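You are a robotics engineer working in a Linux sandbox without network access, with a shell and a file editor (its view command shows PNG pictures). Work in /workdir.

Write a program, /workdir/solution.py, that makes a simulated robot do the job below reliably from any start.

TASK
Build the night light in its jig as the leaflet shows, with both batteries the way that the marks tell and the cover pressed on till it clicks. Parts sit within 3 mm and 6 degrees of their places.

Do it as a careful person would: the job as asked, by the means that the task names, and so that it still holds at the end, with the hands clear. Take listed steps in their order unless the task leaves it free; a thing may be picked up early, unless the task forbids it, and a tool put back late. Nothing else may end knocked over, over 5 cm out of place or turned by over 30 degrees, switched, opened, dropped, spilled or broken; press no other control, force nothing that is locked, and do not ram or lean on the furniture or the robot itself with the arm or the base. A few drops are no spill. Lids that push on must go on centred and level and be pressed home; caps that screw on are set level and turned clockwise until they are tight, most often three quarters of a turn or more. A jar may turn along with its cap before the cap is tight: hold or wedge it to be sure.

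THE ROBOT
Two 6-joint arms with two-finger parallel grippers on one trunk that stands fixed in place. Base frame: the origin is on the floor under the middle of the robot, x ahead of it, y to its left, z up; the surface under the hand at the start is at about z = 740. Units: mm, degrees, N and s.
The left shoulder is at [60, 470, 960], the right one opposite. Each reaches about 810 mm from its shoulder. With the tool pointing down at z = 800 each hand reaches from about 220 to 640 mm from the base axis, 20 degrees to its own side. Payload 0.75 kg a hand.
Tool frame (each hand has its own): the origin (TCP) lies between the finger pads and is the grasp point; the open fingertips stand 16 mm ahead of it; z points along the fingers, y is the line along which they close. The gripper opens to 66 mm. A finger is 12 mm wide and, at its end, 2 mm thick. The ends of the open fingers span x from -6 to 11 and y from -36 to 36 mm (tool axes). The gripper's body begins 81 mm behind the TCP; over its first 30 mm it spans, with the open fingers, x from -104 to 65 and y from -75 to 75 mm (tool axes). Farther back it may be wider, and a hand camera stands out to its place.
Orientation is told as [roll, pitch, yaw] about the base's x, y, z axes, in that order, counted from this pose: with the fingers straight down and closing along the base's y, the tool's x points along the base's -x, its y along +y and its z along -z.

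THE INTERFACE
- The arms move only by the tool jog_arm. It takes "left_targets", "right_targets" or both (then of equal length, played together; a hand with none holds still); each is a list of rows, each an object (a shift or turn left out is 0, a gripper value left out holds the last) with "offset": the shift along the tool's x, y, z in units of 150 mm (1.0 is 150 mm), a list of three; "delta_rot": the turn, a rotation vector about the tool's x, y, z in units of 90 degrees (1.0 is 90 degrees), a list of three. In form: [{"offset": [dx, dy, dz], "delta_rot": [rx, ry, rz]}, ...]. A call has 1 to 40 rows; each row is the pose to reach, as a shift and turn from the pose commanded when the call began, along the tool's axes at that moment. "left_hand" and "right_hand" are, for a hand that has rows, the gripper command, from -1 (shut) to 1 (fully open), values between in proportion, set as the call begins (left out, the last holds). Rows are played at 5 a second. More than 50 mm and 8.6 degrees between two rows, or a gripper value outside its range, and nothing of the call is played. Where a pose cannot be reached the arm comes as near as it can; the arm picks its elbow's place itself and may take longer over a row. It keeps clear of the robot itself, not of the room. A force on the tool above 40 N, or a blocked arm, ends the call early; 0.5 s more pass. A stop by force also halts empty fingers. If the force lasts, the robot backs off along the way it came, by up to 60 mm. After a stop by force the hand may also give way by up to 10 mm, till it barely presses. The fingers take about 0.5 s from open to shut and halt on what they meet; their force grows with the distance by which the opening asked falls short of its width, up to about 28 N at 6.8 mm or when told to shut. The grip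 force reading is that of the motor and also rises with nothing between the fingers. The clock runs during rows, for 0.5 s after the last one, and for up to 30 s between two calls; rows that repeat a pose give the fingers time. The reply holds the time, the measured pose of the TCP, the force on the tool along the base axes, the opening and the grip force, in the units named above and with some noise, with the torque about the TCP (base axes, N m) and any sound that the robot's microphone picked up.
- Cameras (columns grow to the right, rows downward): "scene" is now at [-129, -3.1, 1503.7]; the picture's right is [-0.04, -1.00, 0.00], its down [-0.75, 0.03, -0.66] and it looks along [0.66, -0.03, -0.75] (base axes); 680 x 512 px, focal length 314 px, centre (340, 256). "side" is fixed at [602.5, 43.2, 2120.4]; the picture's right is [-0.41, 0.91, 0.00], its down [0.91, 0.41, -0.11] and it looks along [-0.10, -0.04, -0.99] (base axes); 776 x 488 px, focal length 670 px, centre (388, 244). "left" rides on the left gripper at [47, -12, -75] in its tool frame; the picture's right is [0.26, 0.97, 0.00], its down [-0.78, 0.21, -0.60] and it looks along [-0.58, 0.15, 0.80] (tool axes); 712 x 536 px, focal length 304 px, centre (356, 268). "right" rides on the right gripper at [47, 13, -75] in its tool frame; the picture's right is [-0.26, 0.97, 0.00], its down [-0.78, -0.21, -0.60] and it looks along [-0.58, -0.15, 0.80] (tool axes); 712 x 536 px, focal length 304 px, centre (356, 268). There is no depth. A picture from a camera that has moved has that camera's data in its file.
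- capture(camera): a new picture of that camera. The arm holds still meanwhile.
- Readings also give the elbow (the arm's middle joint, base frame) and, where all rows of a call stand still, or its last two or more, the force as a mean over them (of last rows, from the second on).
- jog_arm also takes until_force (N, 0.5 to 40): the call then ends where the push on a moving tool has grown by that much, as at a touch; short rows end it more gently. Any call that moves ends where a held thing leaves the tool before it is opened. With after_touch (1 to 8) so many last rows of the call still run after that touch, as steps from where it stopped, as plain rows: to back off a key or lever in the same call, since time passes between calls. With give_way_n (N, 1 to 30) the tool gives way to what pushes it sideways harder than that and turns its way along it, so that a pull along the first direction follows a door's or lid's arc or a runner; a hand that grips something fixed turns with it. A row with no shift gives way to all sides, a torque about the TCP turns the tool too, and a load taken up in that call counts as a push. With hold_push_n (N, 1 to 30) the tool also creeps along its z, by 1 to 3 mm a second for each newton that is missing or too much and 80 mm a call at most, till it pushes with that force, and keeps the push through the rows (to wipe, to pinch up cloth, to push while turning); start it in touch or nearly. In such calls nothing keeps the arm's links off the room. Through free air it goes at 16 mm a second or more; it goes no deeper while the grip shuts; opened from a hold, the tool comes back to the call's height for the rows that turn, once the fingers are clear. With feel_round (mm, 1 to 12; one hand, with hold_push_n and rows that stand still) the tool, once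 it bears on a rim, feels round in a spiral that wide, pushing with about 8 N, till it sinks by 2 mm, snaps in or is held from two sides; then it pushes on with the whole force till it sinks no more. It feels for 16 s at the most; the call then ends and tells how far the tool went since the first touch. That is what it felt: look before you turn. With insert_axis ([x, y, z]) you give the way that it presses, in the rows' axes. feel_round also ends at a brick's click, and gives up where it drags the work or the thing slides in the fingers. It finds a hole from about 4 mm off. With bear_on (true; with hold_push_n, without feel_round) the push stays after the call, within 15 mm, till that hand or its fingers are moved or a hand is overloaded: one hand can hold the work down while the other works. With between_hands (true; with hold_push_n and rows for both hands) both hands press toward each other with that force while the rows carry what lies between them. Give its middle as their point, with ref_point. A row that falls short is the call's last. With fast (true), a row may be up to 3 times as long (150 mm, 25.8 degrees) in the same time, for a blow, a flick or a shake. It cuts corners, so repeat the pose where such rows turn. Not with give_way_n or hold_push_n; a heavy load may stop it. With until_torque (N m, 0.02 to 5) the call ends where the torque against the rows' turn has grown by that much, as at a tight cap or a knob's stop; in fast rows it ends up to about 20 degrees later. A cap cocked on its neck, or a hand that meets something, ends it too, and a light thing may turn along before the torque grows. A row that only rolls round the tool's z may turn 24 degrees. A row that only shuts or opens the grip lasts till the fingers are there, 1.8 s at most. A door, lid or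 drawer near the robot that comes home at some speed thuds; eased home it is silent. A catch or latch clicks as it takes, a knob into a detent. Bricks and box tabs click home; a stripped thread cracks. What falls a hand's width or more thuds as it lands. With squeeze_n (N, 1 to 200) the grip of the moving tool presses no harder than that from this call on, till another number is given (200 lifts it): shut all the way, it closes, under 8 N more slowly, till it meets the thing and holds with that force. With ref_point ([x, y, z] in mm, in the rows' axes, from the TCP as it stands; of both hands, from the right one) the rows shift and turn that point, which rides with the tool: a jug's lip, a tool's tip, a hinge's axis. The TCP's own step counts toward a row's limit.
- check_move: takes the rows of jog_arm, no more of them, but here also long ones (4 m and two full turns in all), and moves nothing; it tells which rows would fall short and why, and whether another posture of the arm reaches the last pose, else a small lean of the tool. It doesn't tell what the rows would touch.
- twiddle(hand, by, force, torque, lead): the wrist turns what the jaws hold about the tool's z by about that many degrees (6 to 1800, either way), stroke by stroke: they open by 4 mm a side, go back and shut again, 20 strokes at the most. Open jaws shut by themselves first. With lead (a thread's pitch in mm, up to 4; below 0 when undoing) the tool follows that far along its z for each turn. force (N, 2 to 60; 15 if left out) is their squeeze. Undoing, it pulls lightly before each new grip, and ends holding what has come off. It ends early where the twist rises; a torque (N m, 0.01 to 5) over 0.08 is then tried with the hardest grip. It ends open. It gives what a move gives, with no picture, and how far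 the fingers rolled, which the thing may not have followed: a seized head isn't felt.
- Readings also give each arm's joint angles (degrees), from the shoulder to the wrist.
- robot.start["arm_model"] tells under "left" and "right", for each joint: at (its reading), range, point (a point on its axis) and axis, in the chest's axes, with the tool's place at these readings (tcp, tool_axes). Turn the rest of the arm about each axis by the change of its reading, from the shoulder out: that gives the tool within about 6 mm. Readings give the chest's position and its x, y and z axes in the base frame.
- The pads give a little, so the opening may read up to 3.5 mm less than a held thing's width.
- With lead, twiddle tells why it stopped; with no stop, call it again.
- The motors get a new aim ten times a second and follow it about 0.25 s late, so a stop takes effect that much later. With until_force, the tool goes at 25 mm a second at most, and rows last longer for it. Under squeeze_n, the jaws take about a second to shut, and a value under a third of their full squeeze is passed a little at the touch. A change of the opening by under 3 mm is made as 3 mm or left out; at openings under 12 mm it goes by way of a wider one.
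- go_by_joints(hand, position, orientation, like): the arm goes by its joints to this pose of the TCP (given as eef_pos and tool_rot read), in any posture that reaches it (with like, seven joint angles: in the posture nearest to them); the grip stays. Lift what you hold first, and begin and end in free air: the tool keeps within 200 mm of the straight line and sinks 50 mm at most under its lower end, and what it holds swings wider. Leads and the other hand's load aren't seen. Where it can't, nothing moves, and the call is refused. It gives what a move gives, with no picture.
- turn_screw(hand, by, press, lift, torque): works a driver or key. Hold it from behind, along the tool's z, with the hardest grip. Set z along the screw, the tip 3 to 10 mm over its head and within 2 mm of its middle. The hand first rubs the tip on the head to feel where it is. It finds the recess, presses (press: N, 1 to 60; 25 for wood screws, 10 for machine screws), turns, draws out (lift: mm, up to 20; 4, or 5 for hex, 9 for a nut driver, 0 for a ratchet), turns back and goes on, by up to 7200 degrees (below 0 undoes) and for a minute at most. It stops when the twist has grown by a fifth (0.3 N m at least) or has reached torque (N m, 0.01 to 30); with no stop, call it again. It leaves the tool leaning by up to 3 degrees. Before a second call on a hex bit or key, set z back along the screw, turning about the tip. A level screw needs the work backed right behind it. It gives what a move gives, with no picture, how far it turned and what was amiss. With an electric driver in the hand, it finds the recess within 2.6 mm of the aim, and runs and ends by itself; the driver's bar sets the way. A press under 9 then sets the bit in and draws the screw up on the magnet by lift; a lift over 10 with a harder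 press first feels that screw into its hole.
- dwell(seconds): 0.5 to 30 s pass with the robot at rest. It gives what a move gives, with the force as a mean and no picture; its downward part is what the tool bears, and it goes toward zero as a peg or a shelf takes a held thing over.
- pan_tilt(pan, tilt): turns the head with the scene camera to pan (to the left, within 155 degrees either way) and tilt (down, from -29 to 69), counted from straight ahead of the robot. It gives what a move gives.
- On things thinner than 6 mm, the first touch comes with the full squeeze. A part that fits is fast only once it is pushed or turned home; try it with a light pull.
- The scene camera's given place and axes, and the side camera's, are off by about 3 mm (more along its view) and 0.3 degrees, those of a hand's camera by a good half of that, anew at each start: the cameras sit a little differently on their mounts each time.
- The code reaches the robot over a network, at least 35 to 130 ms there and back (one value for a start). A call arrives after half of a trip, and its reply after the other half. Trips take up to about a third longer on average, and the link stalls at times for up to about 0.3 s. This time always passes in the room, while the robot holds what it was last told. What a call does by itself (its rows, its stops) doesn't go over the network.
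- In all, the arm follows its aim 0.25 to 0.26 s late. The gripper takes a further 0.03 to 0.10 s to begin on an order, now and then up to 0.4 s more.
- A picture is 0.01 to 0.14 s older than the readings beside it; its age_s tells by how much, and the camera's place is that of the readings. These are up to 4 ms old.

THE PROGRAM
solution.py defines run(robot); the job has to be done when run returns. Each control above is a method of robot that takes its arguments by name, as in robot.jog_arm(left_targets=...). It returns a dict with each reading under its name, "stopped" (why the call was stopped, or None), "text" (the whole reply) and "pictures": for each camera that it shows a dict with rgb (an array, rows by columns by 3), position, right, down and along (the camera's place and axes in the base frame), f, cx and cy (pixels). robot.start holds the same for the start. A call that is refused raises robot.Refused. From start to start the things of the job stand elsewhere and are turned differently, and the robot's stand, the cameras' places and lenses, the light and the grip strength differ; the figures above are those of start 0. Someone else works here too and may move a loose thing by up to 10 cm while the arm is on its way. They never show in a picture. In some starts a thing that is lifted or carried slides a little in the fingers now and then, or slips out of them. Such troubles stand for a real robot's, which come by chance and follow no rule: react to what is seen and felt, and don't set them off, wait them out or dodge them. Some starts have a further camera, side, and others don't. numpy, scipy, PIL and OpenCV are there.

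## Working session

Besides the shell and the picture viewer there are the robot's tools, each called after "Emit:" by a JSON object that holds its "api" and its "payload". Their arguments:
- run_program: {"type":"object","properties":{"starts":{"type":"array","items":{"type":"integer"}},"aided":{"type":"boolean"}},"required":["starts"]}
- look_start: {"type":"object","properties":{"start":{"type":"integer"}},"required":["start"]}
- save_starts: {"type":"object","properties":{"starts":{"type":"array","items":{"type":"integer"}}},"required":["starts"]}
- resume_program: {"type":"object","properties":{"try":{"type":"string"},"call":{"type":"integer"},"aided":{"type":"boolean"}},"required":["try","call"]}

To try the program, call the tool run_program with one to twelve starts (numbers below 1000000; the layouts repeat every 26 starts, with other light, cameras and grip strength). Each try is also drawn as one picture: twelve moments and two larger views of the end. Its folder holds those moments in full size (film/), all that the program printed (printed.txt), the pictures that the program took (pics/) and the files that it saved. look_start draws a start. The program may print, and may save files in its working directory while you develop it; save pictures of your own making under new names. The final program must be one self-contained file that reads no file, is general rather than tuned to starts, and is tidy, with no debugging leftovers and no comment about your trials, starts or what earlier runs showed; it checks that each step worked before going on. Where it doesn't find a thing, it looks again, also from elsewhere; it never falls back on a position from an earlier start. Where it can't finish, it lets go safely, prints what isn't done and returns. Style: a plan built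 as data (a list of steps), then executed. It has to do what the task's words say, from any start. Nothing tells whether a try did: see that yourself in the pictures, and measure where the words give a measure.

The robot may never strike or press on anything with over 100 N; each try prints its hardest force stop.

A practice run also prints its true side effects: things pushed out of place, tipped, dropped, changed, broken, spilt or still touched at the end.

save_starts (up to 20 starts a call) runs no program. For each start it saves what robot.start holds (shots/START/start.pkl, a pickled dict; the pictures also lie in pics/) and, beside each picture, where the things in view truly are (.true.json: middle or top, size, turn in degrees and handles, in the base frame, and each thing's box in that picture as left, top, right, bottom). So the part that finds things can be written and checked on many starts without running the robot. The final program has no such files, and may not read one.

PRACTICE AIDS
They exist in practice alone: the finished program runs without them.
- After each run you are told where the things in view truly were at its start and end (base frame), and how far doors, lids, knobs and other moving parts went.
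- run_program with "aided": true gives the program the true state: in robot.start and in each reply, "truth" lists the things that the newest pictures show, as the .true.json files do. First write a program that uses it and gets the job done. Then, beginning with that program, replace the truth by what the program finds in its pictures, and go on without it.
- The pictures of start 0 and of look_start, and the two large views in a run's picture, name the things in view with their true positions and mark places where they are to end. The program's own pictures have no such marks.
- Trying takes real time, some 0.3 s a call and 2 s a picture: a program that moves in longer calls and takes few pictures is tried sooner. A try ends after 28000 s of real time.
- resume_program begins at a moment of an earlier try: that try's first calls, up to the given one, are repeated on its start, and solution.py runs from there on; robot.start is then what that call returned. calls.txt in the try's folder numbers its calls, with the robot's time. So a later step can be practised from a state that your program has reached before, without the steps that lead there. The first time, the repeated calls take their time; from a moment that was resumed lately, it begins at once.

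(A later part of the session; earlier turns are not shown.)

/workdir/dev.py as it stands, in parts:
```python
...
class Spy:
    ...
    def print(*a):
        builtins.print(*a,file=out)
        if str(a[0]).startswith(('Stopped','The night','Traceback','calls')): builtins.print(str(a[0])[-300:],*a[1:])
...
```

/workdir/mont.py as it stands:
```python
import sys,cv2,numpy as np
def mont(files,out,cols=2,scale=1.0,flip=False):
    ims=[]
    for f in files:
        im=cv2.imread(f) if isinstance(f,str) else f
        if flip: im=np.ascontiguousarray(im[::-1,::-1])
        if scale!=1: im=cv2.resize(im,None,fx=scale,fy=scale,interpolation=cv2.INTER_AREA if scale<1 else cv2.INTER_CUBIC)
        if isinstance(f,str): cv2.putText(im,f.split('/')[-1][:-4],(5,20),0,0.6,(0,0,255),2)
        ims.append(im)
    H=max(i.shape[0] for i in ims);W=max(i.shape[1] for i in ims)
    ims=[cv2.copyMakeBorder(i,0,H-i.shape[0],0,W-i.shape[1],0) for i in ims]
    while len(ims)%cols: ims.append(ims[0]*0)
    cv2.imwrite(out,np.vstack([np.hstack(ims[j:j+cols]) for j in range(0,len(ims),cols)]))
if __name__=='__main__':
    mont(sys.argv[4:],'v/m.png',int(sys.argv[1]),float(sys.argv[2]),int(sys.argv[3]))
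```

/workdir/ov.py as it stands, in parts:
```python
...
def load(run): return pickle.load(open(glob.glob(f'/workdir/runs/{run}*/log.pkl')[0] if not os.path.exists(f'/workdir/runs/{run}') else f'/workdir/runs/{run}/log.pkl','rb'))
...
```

```bash
cd /workdir && cat src/h_hands.py src/e_belief.py src/d_arms.py
```

```text
# ---------------------------------------------------------------- moving

def line(start, end, pace):
    """Poses from start (left out) to end, at most pace mm or pace / 3 degrees apart."""
    twist = to_twist(inv(start) @ end)
    shares = np.linspace(0, 1, int(np.abs(twist * [1, 1, 1, 3, 3, 3]).max() / pace) + 2)[1:]
    return [start @ from_twist(share * twist) for share in shares]


class Hands:
    """Moves the hands, and what they hold, to poses in the belief. A node is any frame that rides on an arm."""

    def __init__(self, planner):
        self.planner, self.eyes, self.arms, self.belief = planner, planner.eyes, planner.arms, planner.belief

    def posture_for(self, side, node, pose):
        """The true posture that brings a node to a pose."""
        return joints_for(side, pose @ self.belief.relative(node, side))

    def wished(self, side, node):
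        """Where a node was last sent."""
        arm = self.arms[side]
        return tool_at(side, arm.sent - arm.trim + self.belief.local[side]) @ self.belief.relative(side, node)

    def height(self, node, goal):
        return self.belief.pose(node)[2, 3] - goal[2, 3]

    def follow(self, side, postures, calm=0):
        self.arms.follow(side, postures - self.belief.local[side], calm)
        self.eyes.update()

    def grip(self, side, gap):
        if gap == 0 or abs(self.arms[side].gap - gap) > 1.5:
            self.arms.grip(side, gap)
            self.eyes.update()

    def travel(self, side, posture, alone=False):
        """Goes through free air; if there is no way, it first rises and then sends the other arm off."""
        remedies = [lambda: self.rise(side, 30)] + [lambda: self.park(OTHER[side], True)] * (not alone)
        while (way := self.planner.route(side, posture, self.arms[side].gap)) is None:
            if not remedies:
                raise Trouble(f"the {side} arm has no free way")
            remedies.pop()()
        self.arms[side].trim = np.zeros(6)
        self.follow(side, way)

    def park(self, side, alone=False):
        if np.abs(self.arms[side].joints - PARKED).max() > 8:
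            self.travel(side, PARKED, alone)

    def watch(self, side, point, towards, distance, avoid=()):
        """Takes an empty hand to where its camera looks at a point, if there is such a place, and opens it wide."""
        posture = self.planner.viewpoint(side, point, towards, distance, self.planner.obstacles() + list(avoid))
        if posture is not None:
            self.travel(side, posture)
            self.grip(side, 66)

    def slide(self, side, node, goal, pace=4.0):
        self.follow(side, self.posture_for(side, node, np.array(line(self.wished(side, node), goal, pace))))

    def rise(self, side, height):
        start = self.wished(side, side)
        poses = line(start, raised(start, height / 3), 3) + line(raised(start, height / 3), raised(start, height), 8)
        self.follow(side, self.posture_for(side, side, np.array(poses)))

    def come(self, side, node, goal, drop=9.0):
        """Comes straight down onto a pose from drop above it; so the joints' friction always acts the same way."""
        start, top = self.wished(side, node), raised(goal, drop)
        if apart(start, goal)[1] > 15 or self.planner.strain(side, self.posture_for(side, node, goal), 1.4 * LEEWAY) > 60:
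            raise Trouble(f"the {side} arm can't get there from where it stands")
        lifted, descent = raised(start, max(top[2, 3] - start[2, 3], 0)), line(top, goal, 2.3)
        poses = line(start, lifted, 5) + line(lifted, top, 5) + [top] + descent
        self.follow(side, self.posture_for(side, node, np.array(poses)), len(descent))

    def trim(self, side, node, goal, share):
        """Takes up a share of how far a node lies beside a pose, for the next moves."""
        arm, level = self.arms[side], raised(goal, self.height(node, goal))
        trim = arm.trim + share * (self.posture_for(side, node, level) - self.planner.posture(side))
        arm.trim = trim / max(np.abs(trim).max() / 1.5, 1)

    def sink(self, side, node, goal):
        """Lowers a node till it is at a pose, or till something holds it up."""
        lag = 0.0
        while (height := self.height(node, goal)) > 0.7 and lag < 5:
            step = np.clip(height + 0.5, 2, 4)
            self.slide(side, node, raised(self.wished(side, node), -step), 2.3)
            gain = height - self.height(node, goal)
            lag = lag + step - gain if gain < step / 2 else 0.0


# ---------------------------------------------------------------- what is where

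JOINT_ERRORS = spread(0.6, 0.7, 1.2, 2.0, 2.0, 4.0)
HAND_PLAY = spread(0.5, 0.5, 0.5, 0.2, 0.2, 0.2)
MOUNT_ERROR = spread(1.5, 1.5, 3.0, 0.2, 0.2, 0.2)
MODEL_ERROR = spread(0.1, 0.1, 0.15, 0.15, 0.1, 0.08)


class Belief:
    """A Kalman filter over a tree of frames, with six numbers to each.

    "left" is that arm, with the errors of its joint readings; "left hand" is the true tool, which has some
    play of its own; "left camera" rides on it. A thing hangs on the base frame or on the hand that holds it.
    """

    def __init__(self, arms):
        self.local, self.parent, self.slot, self.doubt = {}, {}, {}, np.zeros((0, 0))
        self.joints = {side: arms[side].joints for side in SIDES}
        for side in SIDES:
            self.put(side, np.zeros(6), JOINT_ERRORS)
            self.put(f"{side} hand", np.eye(4), HAND_PLAY, side)

    def put(self, name, local, doubt, parent=None):
        if name not in self.slot:
            self.slot[name] = slice(len(self.doubt), len(self.doubt) + 6)
            self.doubt = np.pad(self.doubt, (0, 6))
        self.local[name], self.parent[name], slot = local, parent, self.slot[name]
        self.doubt[slot] = self.doubt[:, slot] = 0
        self.doubt[slot, slot] = doubt

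    def forget(self, name):
        self.local.pop(name, None)

    def hang(self, name, parent, doubt):
        """Lets a thing ride on another frame from now on, where it is."""
        slopes, local = self.slopes(parent, name), self.relative(parent, name)
        shared, slot = slopes @ self.doubt, self.slot[name]
        own = shared @ slopes.T
        self.doubt[slot], self.doubt[:, slot] = shared, shared.T
        self.doubt[slot, slot] = own + doubt
        self.local[name], self.parent[name] = local, parent

    def loosen(self, name, doubt):
        self.doubt[self.slot[name], self.slot[name]] += doubt

    def follow(self, side, joints):
        """Takes new joint readings; the farther the hand went, the less its former play tells."""
        way, angle = apart(tool_at(side, self.joints[side]), tool_at(side, joints))
        kept, hand = np.exp(-way / 120 - angle / 30 - 0.003), f"{side} hand"
        self.joints[side], self.local[hand] = joints, from_twist(kept * to_twist(self.local[hand]))
        self.doubt[self.slot[hand]] *= kept
        self.doubt[:, self.slot[hand]] *= kept
        self.loosen(hand, (1 - kept ** 2) * HAND_PLAY)

    def pose(self, name):
        if name is None:
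            return np.eye(4)
        if name in SIDES:
            return tool_at(name, self.joints[name] + self.local[name])
        return self.pose(self.parent[name]) @ self.local[name]

    def relative(self, viewer, name):
        return inv(self.pose(viewer)) @ self.pose(name)

    def slopes(self, viewer, name):
        """How the pose of a thing, as seen from the viewer, depends on all the numbers."""
        pose, slopes = self.pose(name), np.zeros((6, len(self.doubt)))
        for node, sign in ((name, 1), (viewer, -1)):
            while node is not None:
                slopes[:, self.slot[node]] += sign * (
                    joint_slopes(node, self.joints[node] + self.local[node], pose) if node in SIDES
                    else adjoint(inv(pose) @ self.pose(node)))
                node = self.parent[node]
        return slopes

    def relative_doubt(self, viewer, name):
        slopes = self.slopes(viewer, name)
        return slopes @ self.doubt @ slopes.T

    def tell(self, viewer, name, pose, deviations):
        """Takes in a pose that is known without a picture."""
        self.learn(viewer, name, SimpleNamespace(pose=pose, knowledge=np.linalg.inv(spread(*deviations)), pull=np.zeros(6)))

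    def learn(self, viewer, name, fit):
        """Takes in what a fit has measured."""
        blunt = np.linalg.inv(np.eye(6) + fit.knowledge @ MODEL_ERROR)
        knowledge, pull = blunt @ fit.knowledge, blunt @ fit.pull
        start, change = dict(self.local), np.zeros(len(self.doubt))
        for _ in range(3):
            slopes = self.slopes(viewer, name)
            shared = self.doubt @ slopes.T
            gain = shared @ np.linalg.inv(np.eye(6) + knowledge @ slopes @ shared)
            error = to_twist(inv(self.relative(viewer, name)) @ fit.pose) + slopes @ change
            change = gain @ (knowledge @ error + pull)
            for node, local in start.items():
                step = change[self.slot[node]]
                self.local[node] = local + step if node in SIDES else local @ from_twist(step)
        self.doubt = self.doubt - gain @ knowledge @ shared.T
        self.doubt = (self.doubt + self.doubt.T) / 2


# ---------------------------------------------------------------- the arms

SIDES = {"left": 1, "right": -1}
OTHER = {"left": "right", "right": "left"}
SHOULDER = np.array([60.0, 470.0, 960.0])
UPPER_ARM, FOREARM, HAND = np.array([60.0, 0.0, 300.0]), 300.0, 199.7
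UPPER_LENGTH, BEND = np.linalg.norm(UPPER_ARM), np.degrees(np.arctan2(UPPER_ARM[0], UPPER_ARM[2]))
JOINT_AXES = (2, 1, 1, 2, 1, 2)
LINKS = [frame(shift) for shift in (0 * Z, UPPER_ARM, FOREARM * Z, 0 * Z, 0 * Z, HAND * Z)]
LOWEST = np.array([-120, -100, BEND + 8, -150, 10, -174])
HIGHEST = np.array([120, 69.8, 170, 150, 125, 174])
FRICTION = np.array([0.22, 0.72, 0.28, 0.16, 0.12, 0.2])
EASING = np.array([0.5, 1, 1, 0.5, 1, 0.5])
TOOL_DOWN = np.diag([-1.0, 1.0, -1.0])
PARKED = np.array([0.0, 0.0, 95.0, 0.0, 85.0, 0.0])


class Trouble(Exception):
    """A step went wrong in a way that a fresh try may mend."""


def joint_signs(side):
    return np.array([-SIDES[side], 1, 1, -SIDES[side], 1, -SIDES[side]])


def links(side, joints):
    """The frame of each joint and, last, of the tool."""
    pose, frames = frame(SHOULDER * [1, SIDES[side], 1]), []
    for axis, angle, link in zip(JOINT_AXES, np.moveaxis(joints * joint_signs(side), -1, 0), LINKS):
        frames.append(pose @ swing(axis, angle))
        pose = frames[-1] @ link
    return frames + [pose]


def tool_at(side, joints):
    return links(side, joints)[-1]


def joint_slopes(side, joints, pose):
    """The twist of a frame that rides on the tool, for one degree of each joint."""
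    back = inv(pose)
    return np.array([adjoint(back @ link)[:, 3 + axis] for link, axis in zip(links(side, joints), JOINT_AXES)]).T \
        * joint_signs(side)


def wrist_of(tool):
    return tool[..., :3, 3] - HAND * tool[..., :3, 2]


def joints_for(side, tool):
    """The elbow-up posture for any array of tool poses; the elbow is straight where they are out of reach."""
    x, y, z = np.moveaxis(wrist_of(tool) - SHOULDER * [1, SIDES[side], 1], -1, 0)
    cosine = (x * x + y * y + z * z - UPPER_LENGTH ** 2 - FOREARM ** 2) / (2 * UPPER_LENGTH * FOREARM)
    elbow = np.arccos(np.clip(cosine, -1, 1))
    pitch = np.arctan2(np.hypot(x, y), z) - np.arctan2(FOREARM * np.sin(elbow), UPPER_LENGTH + FOREARM * np.cos(elbow))
    azimuth, pitch, elbow = np.degrees([np.arctan2(y, x), pitch, elbow])
    rest = np.swapaxes(swing(2, azimuth) @ swing(1, pitch + elbow), -1, -2) @ tool
    wrist = np.degrees([np.arctan2(rest[..., 1, 2], rest[..., 0, 2]), np.arccos(np.clip(rest[..., 2, 2], -1, 1)),
                        np.arctan2(rest[..., 2, 1], -rest[..., 2, 0])])
    return np.stack([azimuth, pitch - BEND, elbow + BEND, *wrist], -1) * joint_signs(side)


def strain(joints, leeway=0.0):
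    """How near postures are to the joints' ends and to singular postures; infinite when too near."""
    turn_, shoulder, elbow, roll, wrist, twist = np.moveaxis(joints, -1, 0)
    nearness = np.stack([(np.abs(turn_) - 90) / 25, (shoulder - 60) / 8.5, (BEND + 36 - elbow) / 20, (elbow - 140) / 25,
                         (np.abs(roll) - 80) / 45, (40 - wrist) / 22, (wrist - 100) / 20, (np.abs(twist) - 150) / 18])
    squares = np.maximum(nearness, 0) ** 2
    return np.where(nearness.max(0) > 1 + leeway, np.inf, 3 * squares.sum(0) + 20 * squares[1] ** 3)


def sag(side, joints):
    """How far the arm's weight draws each joint beyond its command."""
    elbow, tool = (np.linalg.norm(link[:2, 3] - SHOULDER[:2] * [1, SIDES[side]]) for link in links(side, joints)[2::4])
    return np.array([0, 1.65 * tool / 665, 0.45 * (tool - elbow) / 370, 0, 0, 0])


def read_tool(reply, side):
    axes = Rotation.from_euler("xyz", reply[f"{side}_tool_rot"], degrees=True).as_matrix() @ TOOL_DOWN
    return frame(reply[f"{side}_eef_pos"], axes)


def sharpen(side, joints, tool):
    """Joint readings refined by the finer reading of the tool's pose."""
    weights = np.array([10, 10, 10, 25, 25, 25])
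    rough = tool_at(side, joints)
    slopes = weights[:, None] * joint_slopes(side, joints, rough)
    return joints + np.linalg.solve(slopes.T @ slopes + 1000 * np.eye(6), slopes.T @ (weights * to_twist(inv(rough) @ tool)))


def between(side, start, end, pace):
    """Postures from start (left out) to end, so close that the tool goes at most pace mm or pace / 4 degrees."""
    tools = tool_at(side, np.linspace(start, end, 9))
    way = np.max([apart(a, b) for a, b in zip(tools, tools[1:])], 0) * [8, 32]
    return np.linspace(start, end, int(max(*way, 4 * np.abs(end - start).max()) / pace) + 2)[1:]


FINGER_SECTIONS = ((16, -2, 8, 0.25, 1.95), (-30, -17.7, 17.5, 4.4, 21.2), (-42, -21, 28, 6, 32), (-80, -21, 28, 8, 32))
GRIPPER_BLOCKS = ((0, 0, 66, 150, -112, -81), (0, 0, 66, 80, -170, -112), (-72, 0, 80, 48, -140, -95),
                  (52, 0, 28, 50, -100, -68))


@lru_cache(maxsize=64)
def finger_solids(gap):
    rings = np.array([[(x, y + gap / 2, z) for x, y in ((x1, y0), (x1, y1), (x0, y1), (x0, y0))]
                      for z, x0, x1, y0, y1 in FINGER_SECTIONS])
    return [Solid(rings[k] * [1, side, 1], rings[k + 1] * [1, side, 1], "finger", k == 0)
            for side in (-1, 1) for k in range(3)]


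GRIPPER_BODY = [box(*block, "finger", False) for block in GRIPPER_BLOCKS]


def skin(solids, spacing):
    """Points along the edges of solids."""
    ends = np.vstack([solid.edges for solid in solids])
    points = np.vstack([np.linspace(a, b, int(np.linalg.norm(b - a) / spacing) + 2) for a, b in ends])
    return np.unique(np.round(points, 1), axis=0)


def gripper_points():
    """Points on the shut gripper, their shifts for 1 mm of opening, and the berth that each needs."""
    fingers = finger_solids(0)
    moving = np.vstack([skin(fingers[::3], 4), skin(fingers[1::3] + fingers[2::3], 14)])
    points = np.vstack([moving, skin(GRIPPER_BODY, 14), grid(range(-20, 21, 20), range(-60, 61, 15), -81)])
    shifts = np.sign(points) * Y / 2 * (np.arange(len(points)) < len(moving))[:, None]
    return points, shifts, np.interp(points[:, 2], (-80, -30, 16), (5, 2, 0))


class Arm:
    """One arm: its readings, and commands that make up for the sag and the friction of its joints.

    aim is the tool pose that the robot was last told, and sent the posture that this should lead to. trim is
    what has to be added to a wished posture hereabouts. drag tells for each joint which way it went last.
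    """

    def __init__(self, side):
        self.side, self.aim, self.sent, self.joints, self.gap = side, None, None, None, None
        self.drag, self.trim = np.zeros(6), np.zeros(6)

    def read(self, reply):
        joints = np.delete(reply[f"{self.side}_joint angles"], 2)
        self.joints = sharpen(self.side, joints, read_tool(reply, self.side))
        self.gap = reply[f"{self.side}_finger_gap"]

    def commands(self, postures, calm=0):
        """The joint commands that lead through these postures; in the last calm ones, friction holds the arm sideways."""
        commands = []
        for index, posture in enumerate(postures + self.trim):
            self.drag = np.clip(self.drag + (posture - self.sent) / (0.03 + 0.06 * FRICTION), -1, 1)
            self.drag *= EASING if index >= len(postures) - calm else 1
            self.sent = posture
            commands.append(np.clip(posture - sag(self.side, posture) + FRICTION * self.drag, LOWEST, HIGHEST))
        return commands


class Arms:
    """The robot's calls. clicks counts the clicks that it has heard."""

    def __init__(self, robot):
        self.robot, self.arms, self.clicks = robot, {side: Arm(side) for side in SIDES}, 0
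        for arm in self.arms.values():
            arm.read(robot.start)

    def __getitem__(self, side):
        return self.arms[side]

    def call(self, control, **arguments):
        try:
            reply = getattr(self.robot, control)(**arguments)
        except self.robot.Refused as refusal:
            raise Trouble(f"{control} was refused: {refusal}") from refusal
        self.clicks += any(sound in str(reply.get("heard")) for sound in ("snap", "click"))
        return reply

    def picture(self, camera):
        return self.call("capture", camera=camera)["pictures"][camera]

    def move(self, side, aim, control, **arguments):
        """Makes a call that moves an arm; aim is its commanded pose afterwards, unless the call is cut short."""
        reply = self.call(control, **arguments)
        for arm in self.arms.values():
            arm.read(reply)
        self[side].aim = None if reply["stopped"] or "commanded pose is now" in reply["text"] else aim
        if aim is not None and self[side].aim is None:
            raise Trouble(f"the {side} arm was stopped: {reply['stopped']}")

    def go(self, side, posture):
        """Goes by the joints, through free air; this also makes the commanded pose known."""
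        arm = self[side]
        arm.sent, arm.drag, arm.trim = arm.joints, np.zeros(6), np.zeros(6)
        command = arm.commands(posture[None])[0]
        aim = tool_at(side, command)
        angles = Rotation.from_matrix(aim[:3, :3] @ TOOL_DOWN).as_euler("xyz", degrees=True)
        self.move(side, aim, "go_by_joints", hand=side, position=aim[:3, 3].tolist(), orientation=angles.tolist(),
                  like=np.insert(command, 2, 0).tolist())

    def relax(self, side):
        """Takes the load off an arm where it stands."""
        self.go(side, self[side].joints)

    def jog(self, side, aims, **options):
        twists = [to_twist(inv(self[side].aim) @ aim) for aim in aims]
        rows = [{"offset": (twist[:3] / 150).tolist(), "delta_rot": (twist[3:] / 90).tolist()} for twist in twists]
        self.move(side, aims[-1], "jog_arm", **{f"{side}_targets": rows}, **options)

    def follow(self, side, postures, calm=0):
        commands = [joints_for(side, self[side].aim), *self[side].commands(postures, calm)]
        commands = np.vstack([between(side, a, b, 32) for a, b in zip(commands, commands[1:] + commands[-1:])])
        for first in range(0, len(commands), 40):
            self.jog(side, tool_at(side, commands[first:first + 40]))

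    def grip(self, side, gap):
        self.jog(side, [self[side].aim] * 3, **{f"{side}_hand": float(np.clip(gap / 33 - 1, -1, 1))})

    def push_till_click(self, side, forces):
        """Bears down ever harder, along the way in which the shoulder yields; tells whether something clicked."""
        arm, clicks = self[side], self.clicks
        axis = unit(joint_slopes(side, arm.joints, tool_at(side, arm.joints))[:3, 1])
        rows = [{"offset": [0, 0, 0], "delta_rot": [0, 0, 0]}] * 15
        for force in forces:
            if self.clicks == clicks:
                self.move(side, None, "jog_arm", **{f"{side}_targets": rows}, hold_push_n=force, insert_axis=axis.tolist())
        self.relax(side)
        return self.clicks > clicks
```

```bash
cd /workdir && python - <<'E'
import pickle,numpy as np
L=pickle.load(open('runs/022_start43/log.pkl','rb'))
last={}
for i,l in enumerate(L['looks']):
    t=l['truth']
    if i<84: continue
    row=[]
    for th in t or []:
        nm=th.get('name'); 
        if any(k in nm for k in ('chassis','cover','mountain','sun','meadow')):
            row.append(f"{nm[:12]} {np.round(th.get('middle') or th.get('top'),1).tolist()} {th.get('turn')}")
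    print(i,l['n'],l['side'],' | '.join(row))
print(L['looks'][99]['truth'][0])
E
python ov.py 022_start43 98 99 100 104 132 cols=3 scale=0.9
```

```text
Traceback (most recent call last):
  File "<stdin>", line 11, in <module>
TypeError: unsupported operand type(s) for *: 'NoneType' and 'float'
```

```bash
cd /workdir && python - <<'E'
import pickle,numpy as np
L=pickle.load(open('runs/022_start43/log.pkl','rb'))
print(L['looks'][99]['truth'])
E
```

```text
[{'name': 'light bar', 'centre': [540.0, -100.0, 777.0], 'size': [152.0, 36.0, 7.0], 'yaw': -90.0, 'tilt': 0, 'foot_top_z': [773.0, 780.0]}, {'name': 'meadow pane', 'centre': [528.0, -100.0, 815.0], 'size': [120.0, 3.0, 60.0], 'yaw': -90.0, 'tilt': 0, 'foot_top_z': [785.0, 845.0]}, {'name': 'mountain pane', 'centre': [541.0, -99.0, 834.0], 'size': [120.0, 3.0, 98.0], 'yaw': -90.0, 'tilt': 0, 'foot_top_z': [785.0, 883.0]}, {'name': 'sun pane', 'centre': [615.0, -350.0, 814.0], 'size': [120.0, 3.0, 136.0], 'yaw': -90.0, 'tilt': 0, 'foot_top_z': [746.0, 882.0]}, {'name': 'battery', 'centre': [541.0, -71.0, 765.0], 'size': [50.0, 14.0, 14.0], 'yaw': -90.0, 'tilt': 2, 'foot_top_z': [758.0, 772.0]}, {'name': 'battery', 'centre': [541.0, -129.0, 765.0], 'size': [50.0, 14.0, 14.0], 'yaw': -90.0, 'tilt': 38, 'foot_top_z': [755.0, 775.0]}, {'name': 'wooden cover', 'centre': [540.0, -100.0, 775.0], 'size': [170.0, 56.0, 43.0], 'yaw': 90.0, 'tilt': 0, 'foot_top_z': [754.0, 797.0]}, {'name': 'night light chassis', 'centre': [540.0, -100.0, 764.0], 'size': [170.0, 56.0, 36.0], 'yaw': -90.0, 'tilt': 0, 'foot_top_z': [746.0, 782.0]}, {'name': 'leaflet', 'centre': [816.0, -5.0, 873.0], 'size': [420.0, 193.0, 265.0], 'yaw': -93.0, 'tilt': 0, 'foot_top_z': [740.0, 1005.0]}]
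```

View /workdir/v/m.png

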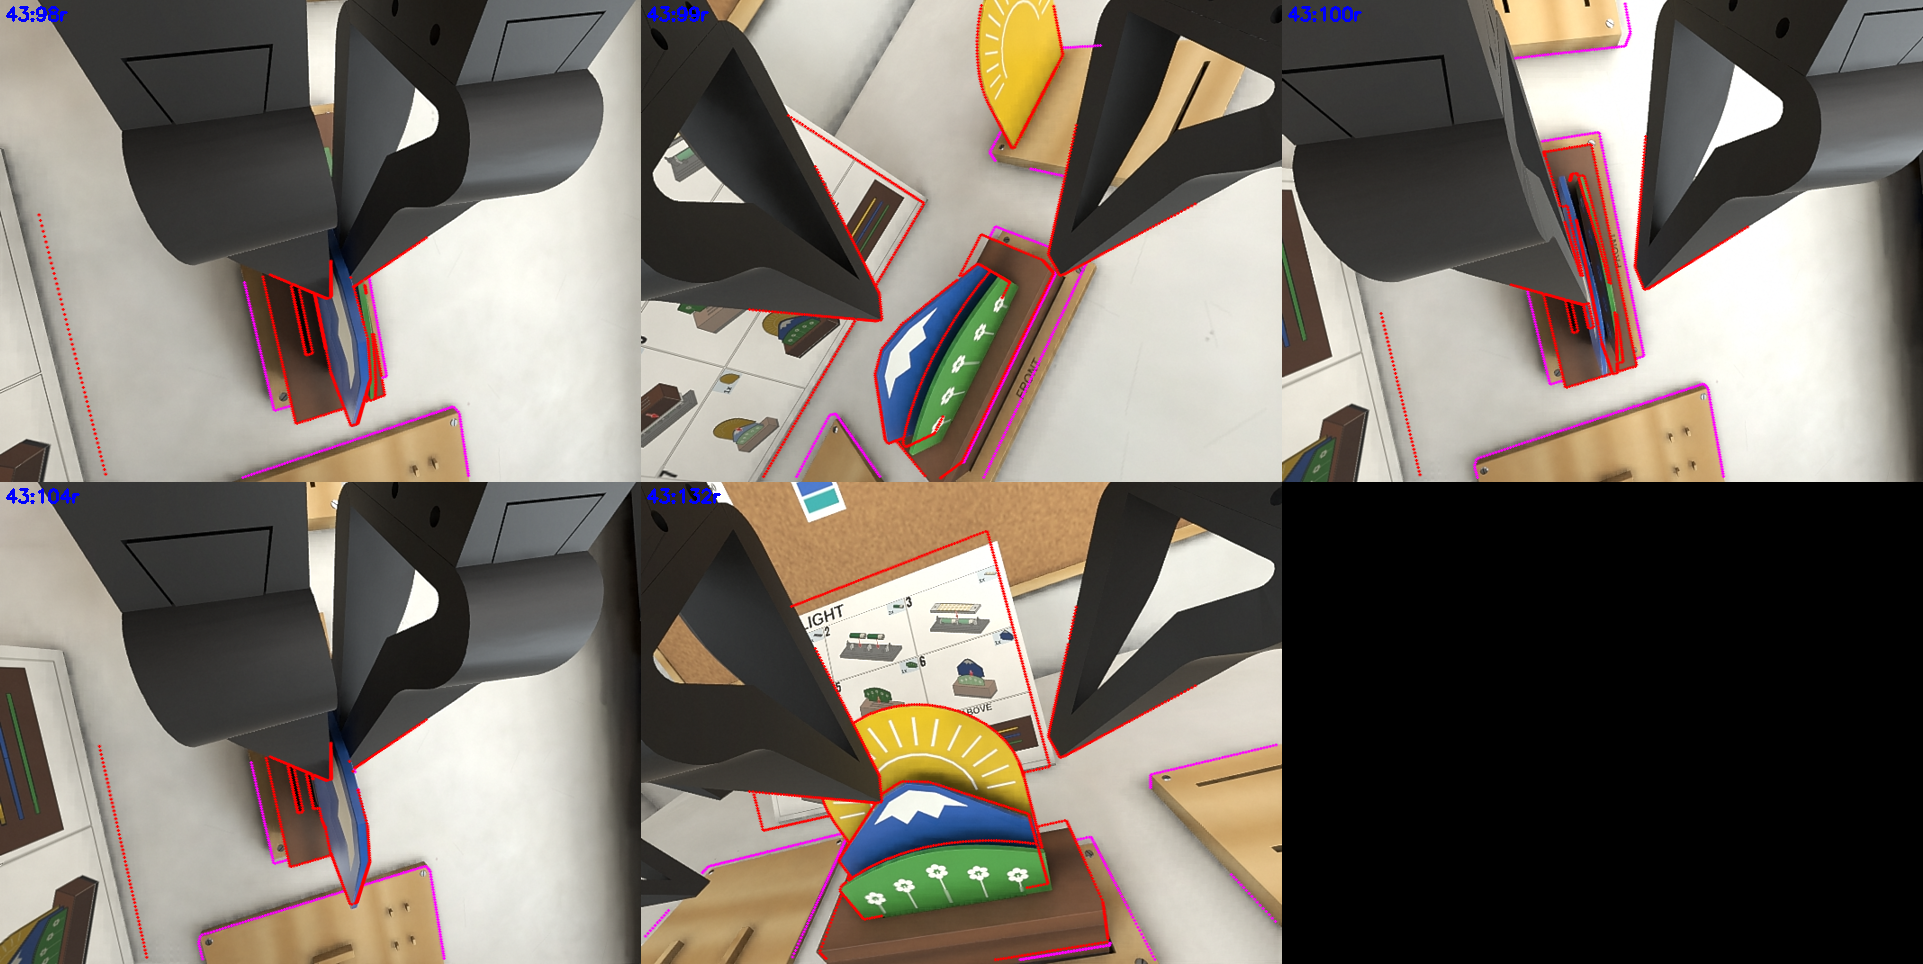

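```bash
cd /workdir && python - <<'E'
import pickle,numpy as np
L=pickle.load(open('runs/022_start43/log.pkl','rb'))
for i,l in enumerate(L['looks']):
    t=l['truth']
    if i<96 or i>108: continue
    row=[]
    for th in t or []:
        nm=th.get('name'); 
        if any(k in nm for k in ('chassis','cover','mountain')):
            row.append(f"{nm[-12:]} {th['centre']} t{th['tilt']} {th['foot_top_z']}")
    print(i,l['n'],l['side'],' | '.join(row))
E
cat src/c_vision.py | sed -n 60,200p; python ov.py 022_start43 99 scale=2.2 size=300 at=330,340
```

```text
96 281 right ountain pane [540.0, -100.0, 853.0] t0 [804.0, 902.0] | wooden cover [540.0, -100.0, 775.0] t0 [754.0, 797.0] | ight chassis [540.0, -100.0, 764.0] t0 [746.0, 782.0]
97 286 left ountain pane [541.0, -99.0, 834.0] t0 [785.0, 884.0] | wooden cover [540.0, -100.0, 775.0] t0 [754.0, 797.0] | ight chassis [540.0, -100.0, 764.0] t0 [746.0, 782.0]
98 287 right ountain pane [541.0, -99.0, 834.0] t0 [785.0, 883.0] | wooden cover [540.0, -100.0, 775.0] t0 [754.0, 797.0] | ight chassis [540.0, -100.0, 764.0] t0 [746.0, 782.0]
99 292 right ountain pane [541.0, -99.0, 834.0] t0 [785.0, 883.0] | wooden cover [540.0, -100.0, 775.0] t0 [754.0, 797.0] | ight chassis [540.0, -100.0, 764.0] t0 [746.0, 782.0]
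100 295 right ountain pane [541.0, -99.0, 834.0] t0 [785.0, 883.0] | wooden cover [540.0, -100.0, 775.0] t0 [754.0, 797.0] | ight chassis [540.0, -100.0, 764.0] t0 [746.0, 782.0]
101 297 right ountain pane [541.0, -99.0, 834.0] t0 [785.0, 883.0] | wooden cover [540.0, -100.0, 775.0] t0 [754.0, 797.0] | ight chassis [540.0, -100.0, 764.0] t0 [746.0, 782.0]
102 299 right ountain pane [541.0, -99.0, 834.0] t0 [785.0, 883.0] | wooden cover [540.0, -100.0, 775.0] t0 [754.0, 797.0] | ight chassis [540.0, -100.0, 764.0] t0 [746.0, 782.0]
103 307 left ountain pane [539.0, -101.0, 884.0] t0 [835.0, 933.0] | wooden cover [540.0, -99.0, 779.0] t2 [754.0, 804.0] | ight chassis [540.0, -98.0, 768.0] t2 [746.0, 790.0]
104 308 right ountain pane [539.0, -101.0, 884.0] t0 [835.0, 933.0] | wooden cover [540.0, -99.0, 779.0] t2 [754.0, 804.0] | ight chassis [540.0, -98.0, 768.0] t2 [746.0, 790.0]
105 310 left ountain pane [539.0, -99.0, 881.0] t2 [830.0, 932.0] | wooden cover [540.0, -99.0, 779.0] t2 [754.0, 804.0] | ight chassis [540.0, -98.0, 768.0] t2 [746.0, 790.0]
106 311 right ountain pane [539.0, -99.0, 881.0] t2 [830.0, 931.0] | wooden cover [540.0, -99.0, 779.0] t2 [754.0, 804.0] | ight chassis [540.0, -98.0, 768.0] t2 [746.0, 790.0]
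107 313 left ountain pane [541.0, -99.0, 858.0] t1 [809.0, 907.0] | wooden cover [540.0, -99.0, 779.0] t2 [754.0, 804.0] | ight chassis [540.0, -98.0, 768.0] t2 [746.0, 790.0]
108 314 right ountain pane [541.0, -99.0, 858.0] t1 [808.0, 907.0] | wooden cover [540.0, -99.0, 779.0] t2 [754.0, 804.0] | ight chassis [540.0, -98.0, 768.0] t2 [746.0, 790.0]
        length = np.linalg.norm(ends[:, 1] - ends[:, 0], axis=1) * self.f / np.maximum(seen[..., 2].mean(1), 60)
        counts = np.clip(np.round(length / spacing), 1, 120).astype(int)
        edge = np.repeat(np.arange(len(ends)), counts)
        share = (np.arange(len(edge)) - (np.cumsum(counts) - counts)[edge] + 0.5) / counts[edge]
        along = ends[edge, 1] - ends[edge, 0]
        points = ends[edge, 0] + share[:, None] * along
        seen = apply(pose, points)
        pixels = self.project(seen)
        tangent = self.project(apply(pose, points + 1e-3 * along)) - pixels
        weight = np.minimum(np.linalg.norm(tangent, axis=1) * 1e3 / counts[edge] / spacing, 1)
        keep = (seen[:, 2] > 15) & self.inside(pixels, 4) & (weight > 0.15)
        points, seen, pixels, weight = points[keep], seen[keep], pixels[keep], weight[keep]
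        normals = unit(tangent[keep] @ [[0, 1], [-1, 0]])
        probes = pixels + np.array([0, -0.4, 0.4, -1.8, 1.8])[:, None, None] * normals
        depth, paint = cast([(solids, pose)] + others, np.zeros(3), self.rays(probes).reshape(-1, 3))
        depth, paint = depth.reshape(5, -1), paint.reshape(5, -1)
        keep = (depth[0] > np.linalg.norm(seen, axis=1) - 0.5) & (paint[1] != paint[2])
        keep &= (paint[1] == paint[3]) & (paint[2] == paint[4])
        if solids[0].paint != PAINT["finger"]:
            keep &= np.all(paint != PAINT["finger"], 0)
        return points[keep], pixels[keep], normals[keep], paint[1:3, keep], weight[keep]

    def search(self, pixels, normals, paints, reach):
        """Along each normal, the offset of the best edge between the two paints, and its merit."""
        pace = 0.5 if reach < 12 else 1.0
        side, slope = int(2 / pace), int(1 / pace)
        steps = np.arange(-round(reach / pace) - side, round(reach / pace) + side + 1) * pace
        line = pixels[:, None] + steps[:, None] * normals[:, None]
        tangent = (normals @ [[0, 1], [-1, 0]])[:, None]
        profile = sum(self.colours(line + k * tangent) for k in (-1, 0, 1)) / 3
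        change = np.linalg.norm(np.roll(profile, -slope, 1) - np.roll(profile, slope, 1), axis=2)
        tones = tone(profile)
        before, after = tones[:, :-2 * side], tones[:, 2 * side:]
        first, second = paints[0][:, None], paints[1][:, None]
        misfit = [np.minimum(mismatch(here, paint), np.where(paint == PAINT["table"], 4, 99))
                  + 2 * (paint == PAINT["unknown"]) for here, paint in ((before, first), (after, second))]
        wanted = unit((TONES[second] - TONES[first]) * [1, 6, 6])
        agree = np.sum(unit((after - before) * [1, 6, 6]) * wanted, -1)
        agree = np.where((first == PAINT["unknown"]) | (second == PAINT["unknown"]), 1, np.clip(agree + 0.3, 0, 1))
        lower, middle, upper = (change[:, side + k:len(steps) - side + k] for k in (-1, 0, 1))
        merit = (middle >= lower) * (middle > upper) * middle ** 2 / (middle ** 2 + 0.1 ** 2)
        merit *= agree * np.exp(-(misfit[0] + misfit[1]) / 10) * self.inside(line[:, side:-side], 1)
        best = np.arange(len(pixels)), np.argmax(merit * np.exp(-(steps[side:-side] / reach) ** 2), 1)
        bend = np.minimum(lower[best] - 2 * middle[best] + upper[best], -1e-6)
        shift = np.clip(0.5 * (lower[best] - upper[best]) / bend, -0.5, 0.5)
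        return steps[side:-side][best[1]] + pace * shift, merit[best]


class Fit:
    """The pose of a shape in a picture, drawn from a guess toward the edges that are seen.

    share tells how much of its clear outline was found and count at how many points; expected is that
    outline's length in points. knowledge and pull are the normal equations of the edges alone.
    """

    def __init__(self, view, solids, guess, doubt, others, start, leeway):
        """doubt is the guess's covariance, as a twist in the shape's frame; the search from start takes leeway of it."""
        self.pose, self.share, self.count, self.expected, self.surprise = start, 0.0, 0.0, 0.0, 0.0
        trust = np.linalg.inv(doubt)
        for reach in self.reaches(view, solids, leeway ** 2 * doubt):
            points, pixels, normals, paints, weight = view.trace(solids, self.pose, others, 4 + reach / 6)
            if len(points) < 6:
                self.share = self.count = 0.0
                return
            offsets, merit = view.search(pixels, normals, paints, reach)
            targets = pixels + offsets[:, None] * normals
            for width in np.array([0.6, 0.4, 0.25, 0.2]) * reach:
                seen = apply(self.pose, points)
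                error = np.sum((targets - view.project(seen)) * normals, 1)
                slopes = self.slopes(view, points, normals)
                worth = weight * merit / (1 + (error / max(width, 0.7)) ** 2) ** 2 / (0.8 + reach / 8) ** 2
                self.knowledge, pull = slopes.T * worth @ slopes, slopes.T @ (worth * error)
                step = np.linalg.solve(self.knowledge + trust, pull - trust @ to_twist(inv(guess) @ self.pose))
                self.pose, self.pull = self.pose @ from_twist(step), pull - self.knowledge @ step
            clear = weight * ~(PALE[paints[0]] & PALE[paints[1]])
            self.count, self.expected = np.sum(clear * (np.abs(error) < 1.2) * (merit > 0.15)), clear.sum()
            self.share = self.count / max(self.expected, 1)
        moved = to_twist(inv(guess) @ self.pose)
        self.surprise = np.sqrt(moved @ trust @ moved)

    @property
    def merit(self):
        return self.count - (self.expected - self.count) - self.surprise ** 2

    def slopes(self, view, points, normals):
        """How far each point moves along its normal in the picture, for a twist of the shape."""
        seen = apply(self.pose, points)
        depth = np.maximum(seen[:, 2:], 30)
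        shift = np.c_[normals, -np.sum(normals * seen[:, :2], 1) / depth[:, 0]] * view.f / depth @ self.pose[:3, :3]
        return np.c_[shift, np.radians(np.cross(points, shift))]

    def reaches(self, view, solids, doubt):
        """Search widths in pixels, from what the doubt allows down to a narrow one."""
        corners = np.vstack([solid.corners for solid in solids if solid.traced])
        corners = corners[view.inside(view.project(apply(self.pose, corners)), -80)]
        if not len(corners):
            return []
        slopes = np.vstack([self.slopes(view, corners, np.tile(way, (len(corners), 1))) for way in np.eye(2)])
        widest = np.clip(2.5 * np.sqrt(np.percentile(np.sum(slopes @ doubt * slopes, 1), 80)), 6, 60)
        return np.geomspace(widest, 3, int(np.log(widest / 3) / 0.45) + 2)


def hunt(view, camera, kind, hidden):
    """The likeliest places of a kind of thing on the table, each with its misfit from 0 to 1.

    hidden marks the pixels that show something else and so tell nothing.
    """
    x0, x1, y0, y1 = WORK_AREA
    xs, ys = np.arange(x0, x1, kind.pitch), np.arange(y0, y1, kind.pitch)
    centres, back = grid(xs, ys, TABLE_TOP + kind.level), inv(camera)
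    blur = kind.blur * view.f * max(-camera[2, 2], 0.6) / (camera[2, 3] - TABLE_TOP)
    tones = tone(cv2.GaussianBlur(view.rgb, (0, 0), blur) if blur else view.rgb)
    misfits = {paint: np.pad(np.where(hidden, 0.5, np.clip(mismatch(tones, PAINT[paint]) / 8 - 0.25, 0, 1)), 1,
                             constant_values=0.5) for paint, _, _ in kind.signs}

    def misfit(paint, present, points):
        pixels = np.clip(np.round(view.project(apply(back, points))) + 1, 0, view.size + 1).astype(int)
        found = misfits[paint][pixels[..., 1], pixels[..., 0]]
        return found if present else 1 - found

    paint, present, points = kind.signs[0]
    near = (misfit(paint, present, centres + points[:, 2].mean() * Z) < 0.4).reshape(len(xs), -1).astype(np.uint8)
    span = 2 * int(np.linalg.norm(points[:, :2], axis=1).min() / kind.pitch) + 5
    centres = centres[cv2.dilate(near, np.ones((span, span), np.uint8)).ravel() > 0]
    weights = [1.0] + [1 / (len(kind.signs) - 1)] * (len(kind.signs) - 1)
    costs = np.array([sum(weight / 2 * misfit(paint, present, centres[:, None] + apply(swing(2, yaw), points)).mean(1)
                          for weight, (paint, present, points) in zip(weights, kind.signs)) for yaw in kind.yaws])
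    places = []
    while len(places) < 3 and costs.size and costs.min() < 0.42:
        yaw, best = np.unravel_index(np.argmin(costs), costs.shape)
        nearby = np.linalg.norm(centres - centres[best], axis=1) < 20
        turned = (np.array(kind.yaws) - kind.yaws[yaw] + 90) % 180 - 90
        same_way = np.abs((np.array(kind.yaws) - kind.yaws[yaw] + 180) % 360 - 180) < (181 if kind.two_ended else 30)
        weight = np.maximum(costs[yaw, best] + 0.03 - costs[:, nearby], 0) * (same_way & (np.abs(turned) < 30))[:, None]
        weight /= weight.sum()
        places.append((costs[yaw, best], placed(*weight.sum(0) @ centres[nearby], kind.yaws[yaw] + weight.sum(1) @ turned)))
        costs[:, nearby] = 1
    return placesTraceback (most recent call last):
  File "/workdir/ov.py", line 35, in <module>
    at=opts.get('at');at=l['tracked'][-1] if at=='last' else at and next(n for n in e.known() if at in n)
                                                                    ~~~~^^^^^^^^^^^^^^^^^^^^^^^^^^^^^^^^^
StopIteration
```

```bash
cd /workdir && cat ov.py | head -50; grep -h "misfit" runs/022_*/dev.txt | wc -l
```

```text
"""python ov.py run look... : overlays"""
import pickle,sys,glob,os
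from core import *
from mont import mont
np.set_printoptions(precision=2,suppress=True,linewidth=200)
class Fake: pass
def load(run): return pickle.load(open(glob.glob(f'/workdir/runs/{run}*/log.pkl')[0] if not os.path.exists(f'/workdir/runs/{run}') else f'/workdir/runs/{run}/log.pkl','rb'))
KINDS=make_kinds()
def restore(l,key='before'):
    st=l.get(key) or l['before']
    import copy;st=copy.deepcopy(st)
    arms=Arms.__new__(Arms);arms.arms={}
    for s,d in st['arms'].items(): a=Arm.__new__(Arm);a.__dict__=d;arms.arms[s]=a
    b=Belief.__new__(Belief);b.__dict__=st['belief']
    e=Eyes(arms,b,KINDS);e.whites=st['whites'];e.mounts=st['mounts'];e.__dict__.update(st.get('eyes',{}))
    pic=dict(l['pic']);pic['rgb']=cv2.imdecode(pic['rgb'],1)
    return e,View(pic,st['whites'].get(l['side'])),pic
def draw(e,view,pic,side,names=None,scale=2,crop=None,size=None,lines=True):
    cam=view.pose if side=='scene' else e.belief.pose(side+' camera')
    im=cv2.resize(np.ascontiguousarray(pic['rgb'][:,:,::-1]),None,fx=scale,fy=scale,interpolation=cv2.INTER_CUBIC)
    for n in (names or e.known()+([side+' hand'] if side!='scene' else []))*lines:
        solids=e.kinds[n].solids if n in e.kinds else finger_solids(round(2*e.arms[side].gap)/2)
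        if n=='leaflet': solids=[Solid(solids[0].corners[:4],solids[0].corners[4:],'led')]
        pts,pix,nor,paints,w=view.trace(solids,inv(cam)@e.belief.pose(n),e.scene(cam,side,(n,)),3)
        for p in pix: cv2.circle(im,tuple(np.round(((p+.5)*scale-.5)*8).astype(int)),7,(255,0,255) if n in FIXTURES else (0,0,255),-1,cv2.LINE_AA,3)
    if crop is not None:
        c=view.project(apply(inv(cam),crop))*scale;c=np.clip(c,np.array(size)/2,np.array(im.shape[1::-1])-np.array(size)/2)
        im=cv2.getRectSubPix(im,size,(float(round(c[0])),float(round(c[1]))))
    return im if side=='scene' else np.ascontiguousarray(im[::-1,::-1])
if __name__=='__main__':
    opts=dict(a.split('=') for a in sys.argv[1:] if '=' in a);ims=[]
    for a in [a for a in sys.argv[1:] if '=' not in a]:
        if not a.isdigit(): L=load(a)['looks'];run=a;continue
        l=L[int(a)];e,view,pic=restore(l,opts.get('key','after'))
        at=opts.get('at');at=l['tracked'][-1] if at=='last' else at and next(n for n in e.known() if at in n)
        im=draw(e,view,pic,l['side'],None,float(opts.get('scale',1)),at and apply(e.belief.pose(at),[0,0,float(opts.get('z',0))]),tuple(map(int,opts.get('size','600x450').split('x'))),opts.get('lines','1')=='1')
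        cv2.putText(im,run.split('start')[-1]+':'+a+l['side'][0],(5,20),0,0.6,(255,0,0),2);ims.append(im)
    mont(ims,'v/m.png',int(opts.get('cols',2)))
181
```

```bash
cd /workdir && grep -n "rack" runs/022_start43/dev.txt | head -20; cat t3.py | head -40; for r in runs/022_*; do echo $r $(grep -c "?.* rack" $r/dev.txt) $(grep -c "?.* tray" $r/dev.txt) $(grep -c "?.* jig" $r/dev.txt) $(grep -c "?.* cover" $r/dev.txt); done; python ov.py 022_start43 5 6 7 8 9 21 cols=3 scale=0.9
```

```text
3: survey 0 (#6) jig 533 -98 -90; tray 547 162 -90; rack 528 -343 -91; leafle 714 4 -93; cover 548 340 2; light  546 162 -90; first  413 -94 119; second 622 -205 -32
23:    ?8 rack True 0.62 of 41 s0.4 / 0.90 of 51 s1.9 moved [-1.9  9.6  2.3  1.1 -0.1  1. ] 
29:    ?9 rack True 0.34 of 21 s0.4 / 0.88 of 22 s1.4 moved [-2.6  6.5  3.2  0.7 -0.2  1. ] 
79:    ?21 rack True 0.65 of 98 s1.0 / 0.89 of 88 s2.8 moved [ 0.  11.  -0.7  1.   0.5  0.7] 
214:    ?54 rack True 0.68 of 64 s0.1 / 1.00 of 19 s1.9 moved [-0.  0.  0. -0. -0.  0.] 
272:    ?67 rack True 0.60 of 54 s0.2 / 0.81 of 41 s2.0 moved [-0.  -0.  -0.1  0.   0.  -0. ] 
278:    ?69 rack True 0.58 of 54 s0.4 / 0.75 of 47 s1.9 moved [ 0.   0.   0.1 -0.  -0.  -0. ] 
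284:    ?71 rack True 0.60 of 65 s0.4 / 0.86 of 46 s2.0 moved [-0.   0.  -0.1 -0.   0.   0. ] 
291:    ?73 rack True 0.64 of 72 s0.4 / 0.63 of 67 s0.2 moved [ 0.   0.   0.  -0.1 -0.   0. ] 
301:    ?74 rack False 0.37 of 104 s0.4 / 0.85 of 54 s2.8 moved [0. 0. 0. 0. 0. 0.] 
308:    ?75 rack True 0.40 of 86 s0.5 / 1.00 of 89 s3.3 moved [ 0.4 11.6  1.3  1.2  0.  -0. ] 
345:    ?86 rack True 0.59 of 27 s0.3 / 0.84 of 33 s1.2 moved [-1.1  5.9  1.9  0.9 -0.   0.5] 
393:    ?99 rack True 0.41 of 17 s0.4 / 0.92 of 35 s1.4 moved [-0.6  7.  -0.   0.9  0.4  0.5] 
401:    ?100 rack True 0.67 of 38 s0.0 / 1.00 of 10 s1.4 moved [-0. -0. -0. -0.  0.  0.] 
461:    ?115 rack True 0.40 of 16 s0.5 / 0.92 of 34 s1.4 moved [-0.6  6.9 -0.2  0.9  0.4  0.5] 
473:    ?117 rack True 0.56 of 100 s0.3 / 0.85 of 102 s1.8 moved [-0.2  6.9 -0.8  0.7  0.2 -0.3] 
477:    ?118 rack True 0.55 of 102 s1.4 / 0.96 of 102 s1.8 moved [-1.5  6.3 -1.1 -0.2 -0.2 -0.1] 
481:    ?119 rack True 0.49 of 102 s1.4 / 0.94 of 102 s1.3 moved [-1.9  4.6 -1.7  0.4 -0.1 -0.5] 
542:    ?132 rack True 0.22 of 42 s0.2 / 0.97 of 73 s1.1 moved [-1.1  5.4  1.4  0.7  0.1  0.4] 
from ov import *
import sys
L=load(sys.argv[1])['looks']
for i in map(int,sys.argv[2:]):
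    l=L[i];e,v,p=restore(l,'before');side=l['side'];b=e.belief
    for n in l['tracked']:
        x=b.relative(side+' camera',n);f=e.fit(v,side,n)
        print(i,n,'%.2f of %.0f s%.1f'%(f.share,f.expected,f.surprise),'sd',np.sqrt(np.diag(b.relative_doubt(side+' camera',n))),'move',to_twist(inv(x)@f.pose))
        e.track(v,side,n)
    print('   hand',to_twist(b.local[side+' hand']),'joints',b.local[side],'cam',to_twist(inv(e.mounts[side])@b.local[side+' camera']))
runs/022_start31 0 1 3 5
runs/022_start33 0 0 0 9
runs/022_start35 0 0 1 10
runs/022_start37 0 1 5 9
runs/022_start40 0 1 15 19
runs/022_start41 0 1 7 2
runs/022_start43 18 6 16 24
runs/022_start44 0 1 3 1
runs/022_start45 0 9 0 6
runs/022_start46 0 0 4 3
runs/022_start58 0 0 1 8
runs/022_start60 19 0 11 8
```

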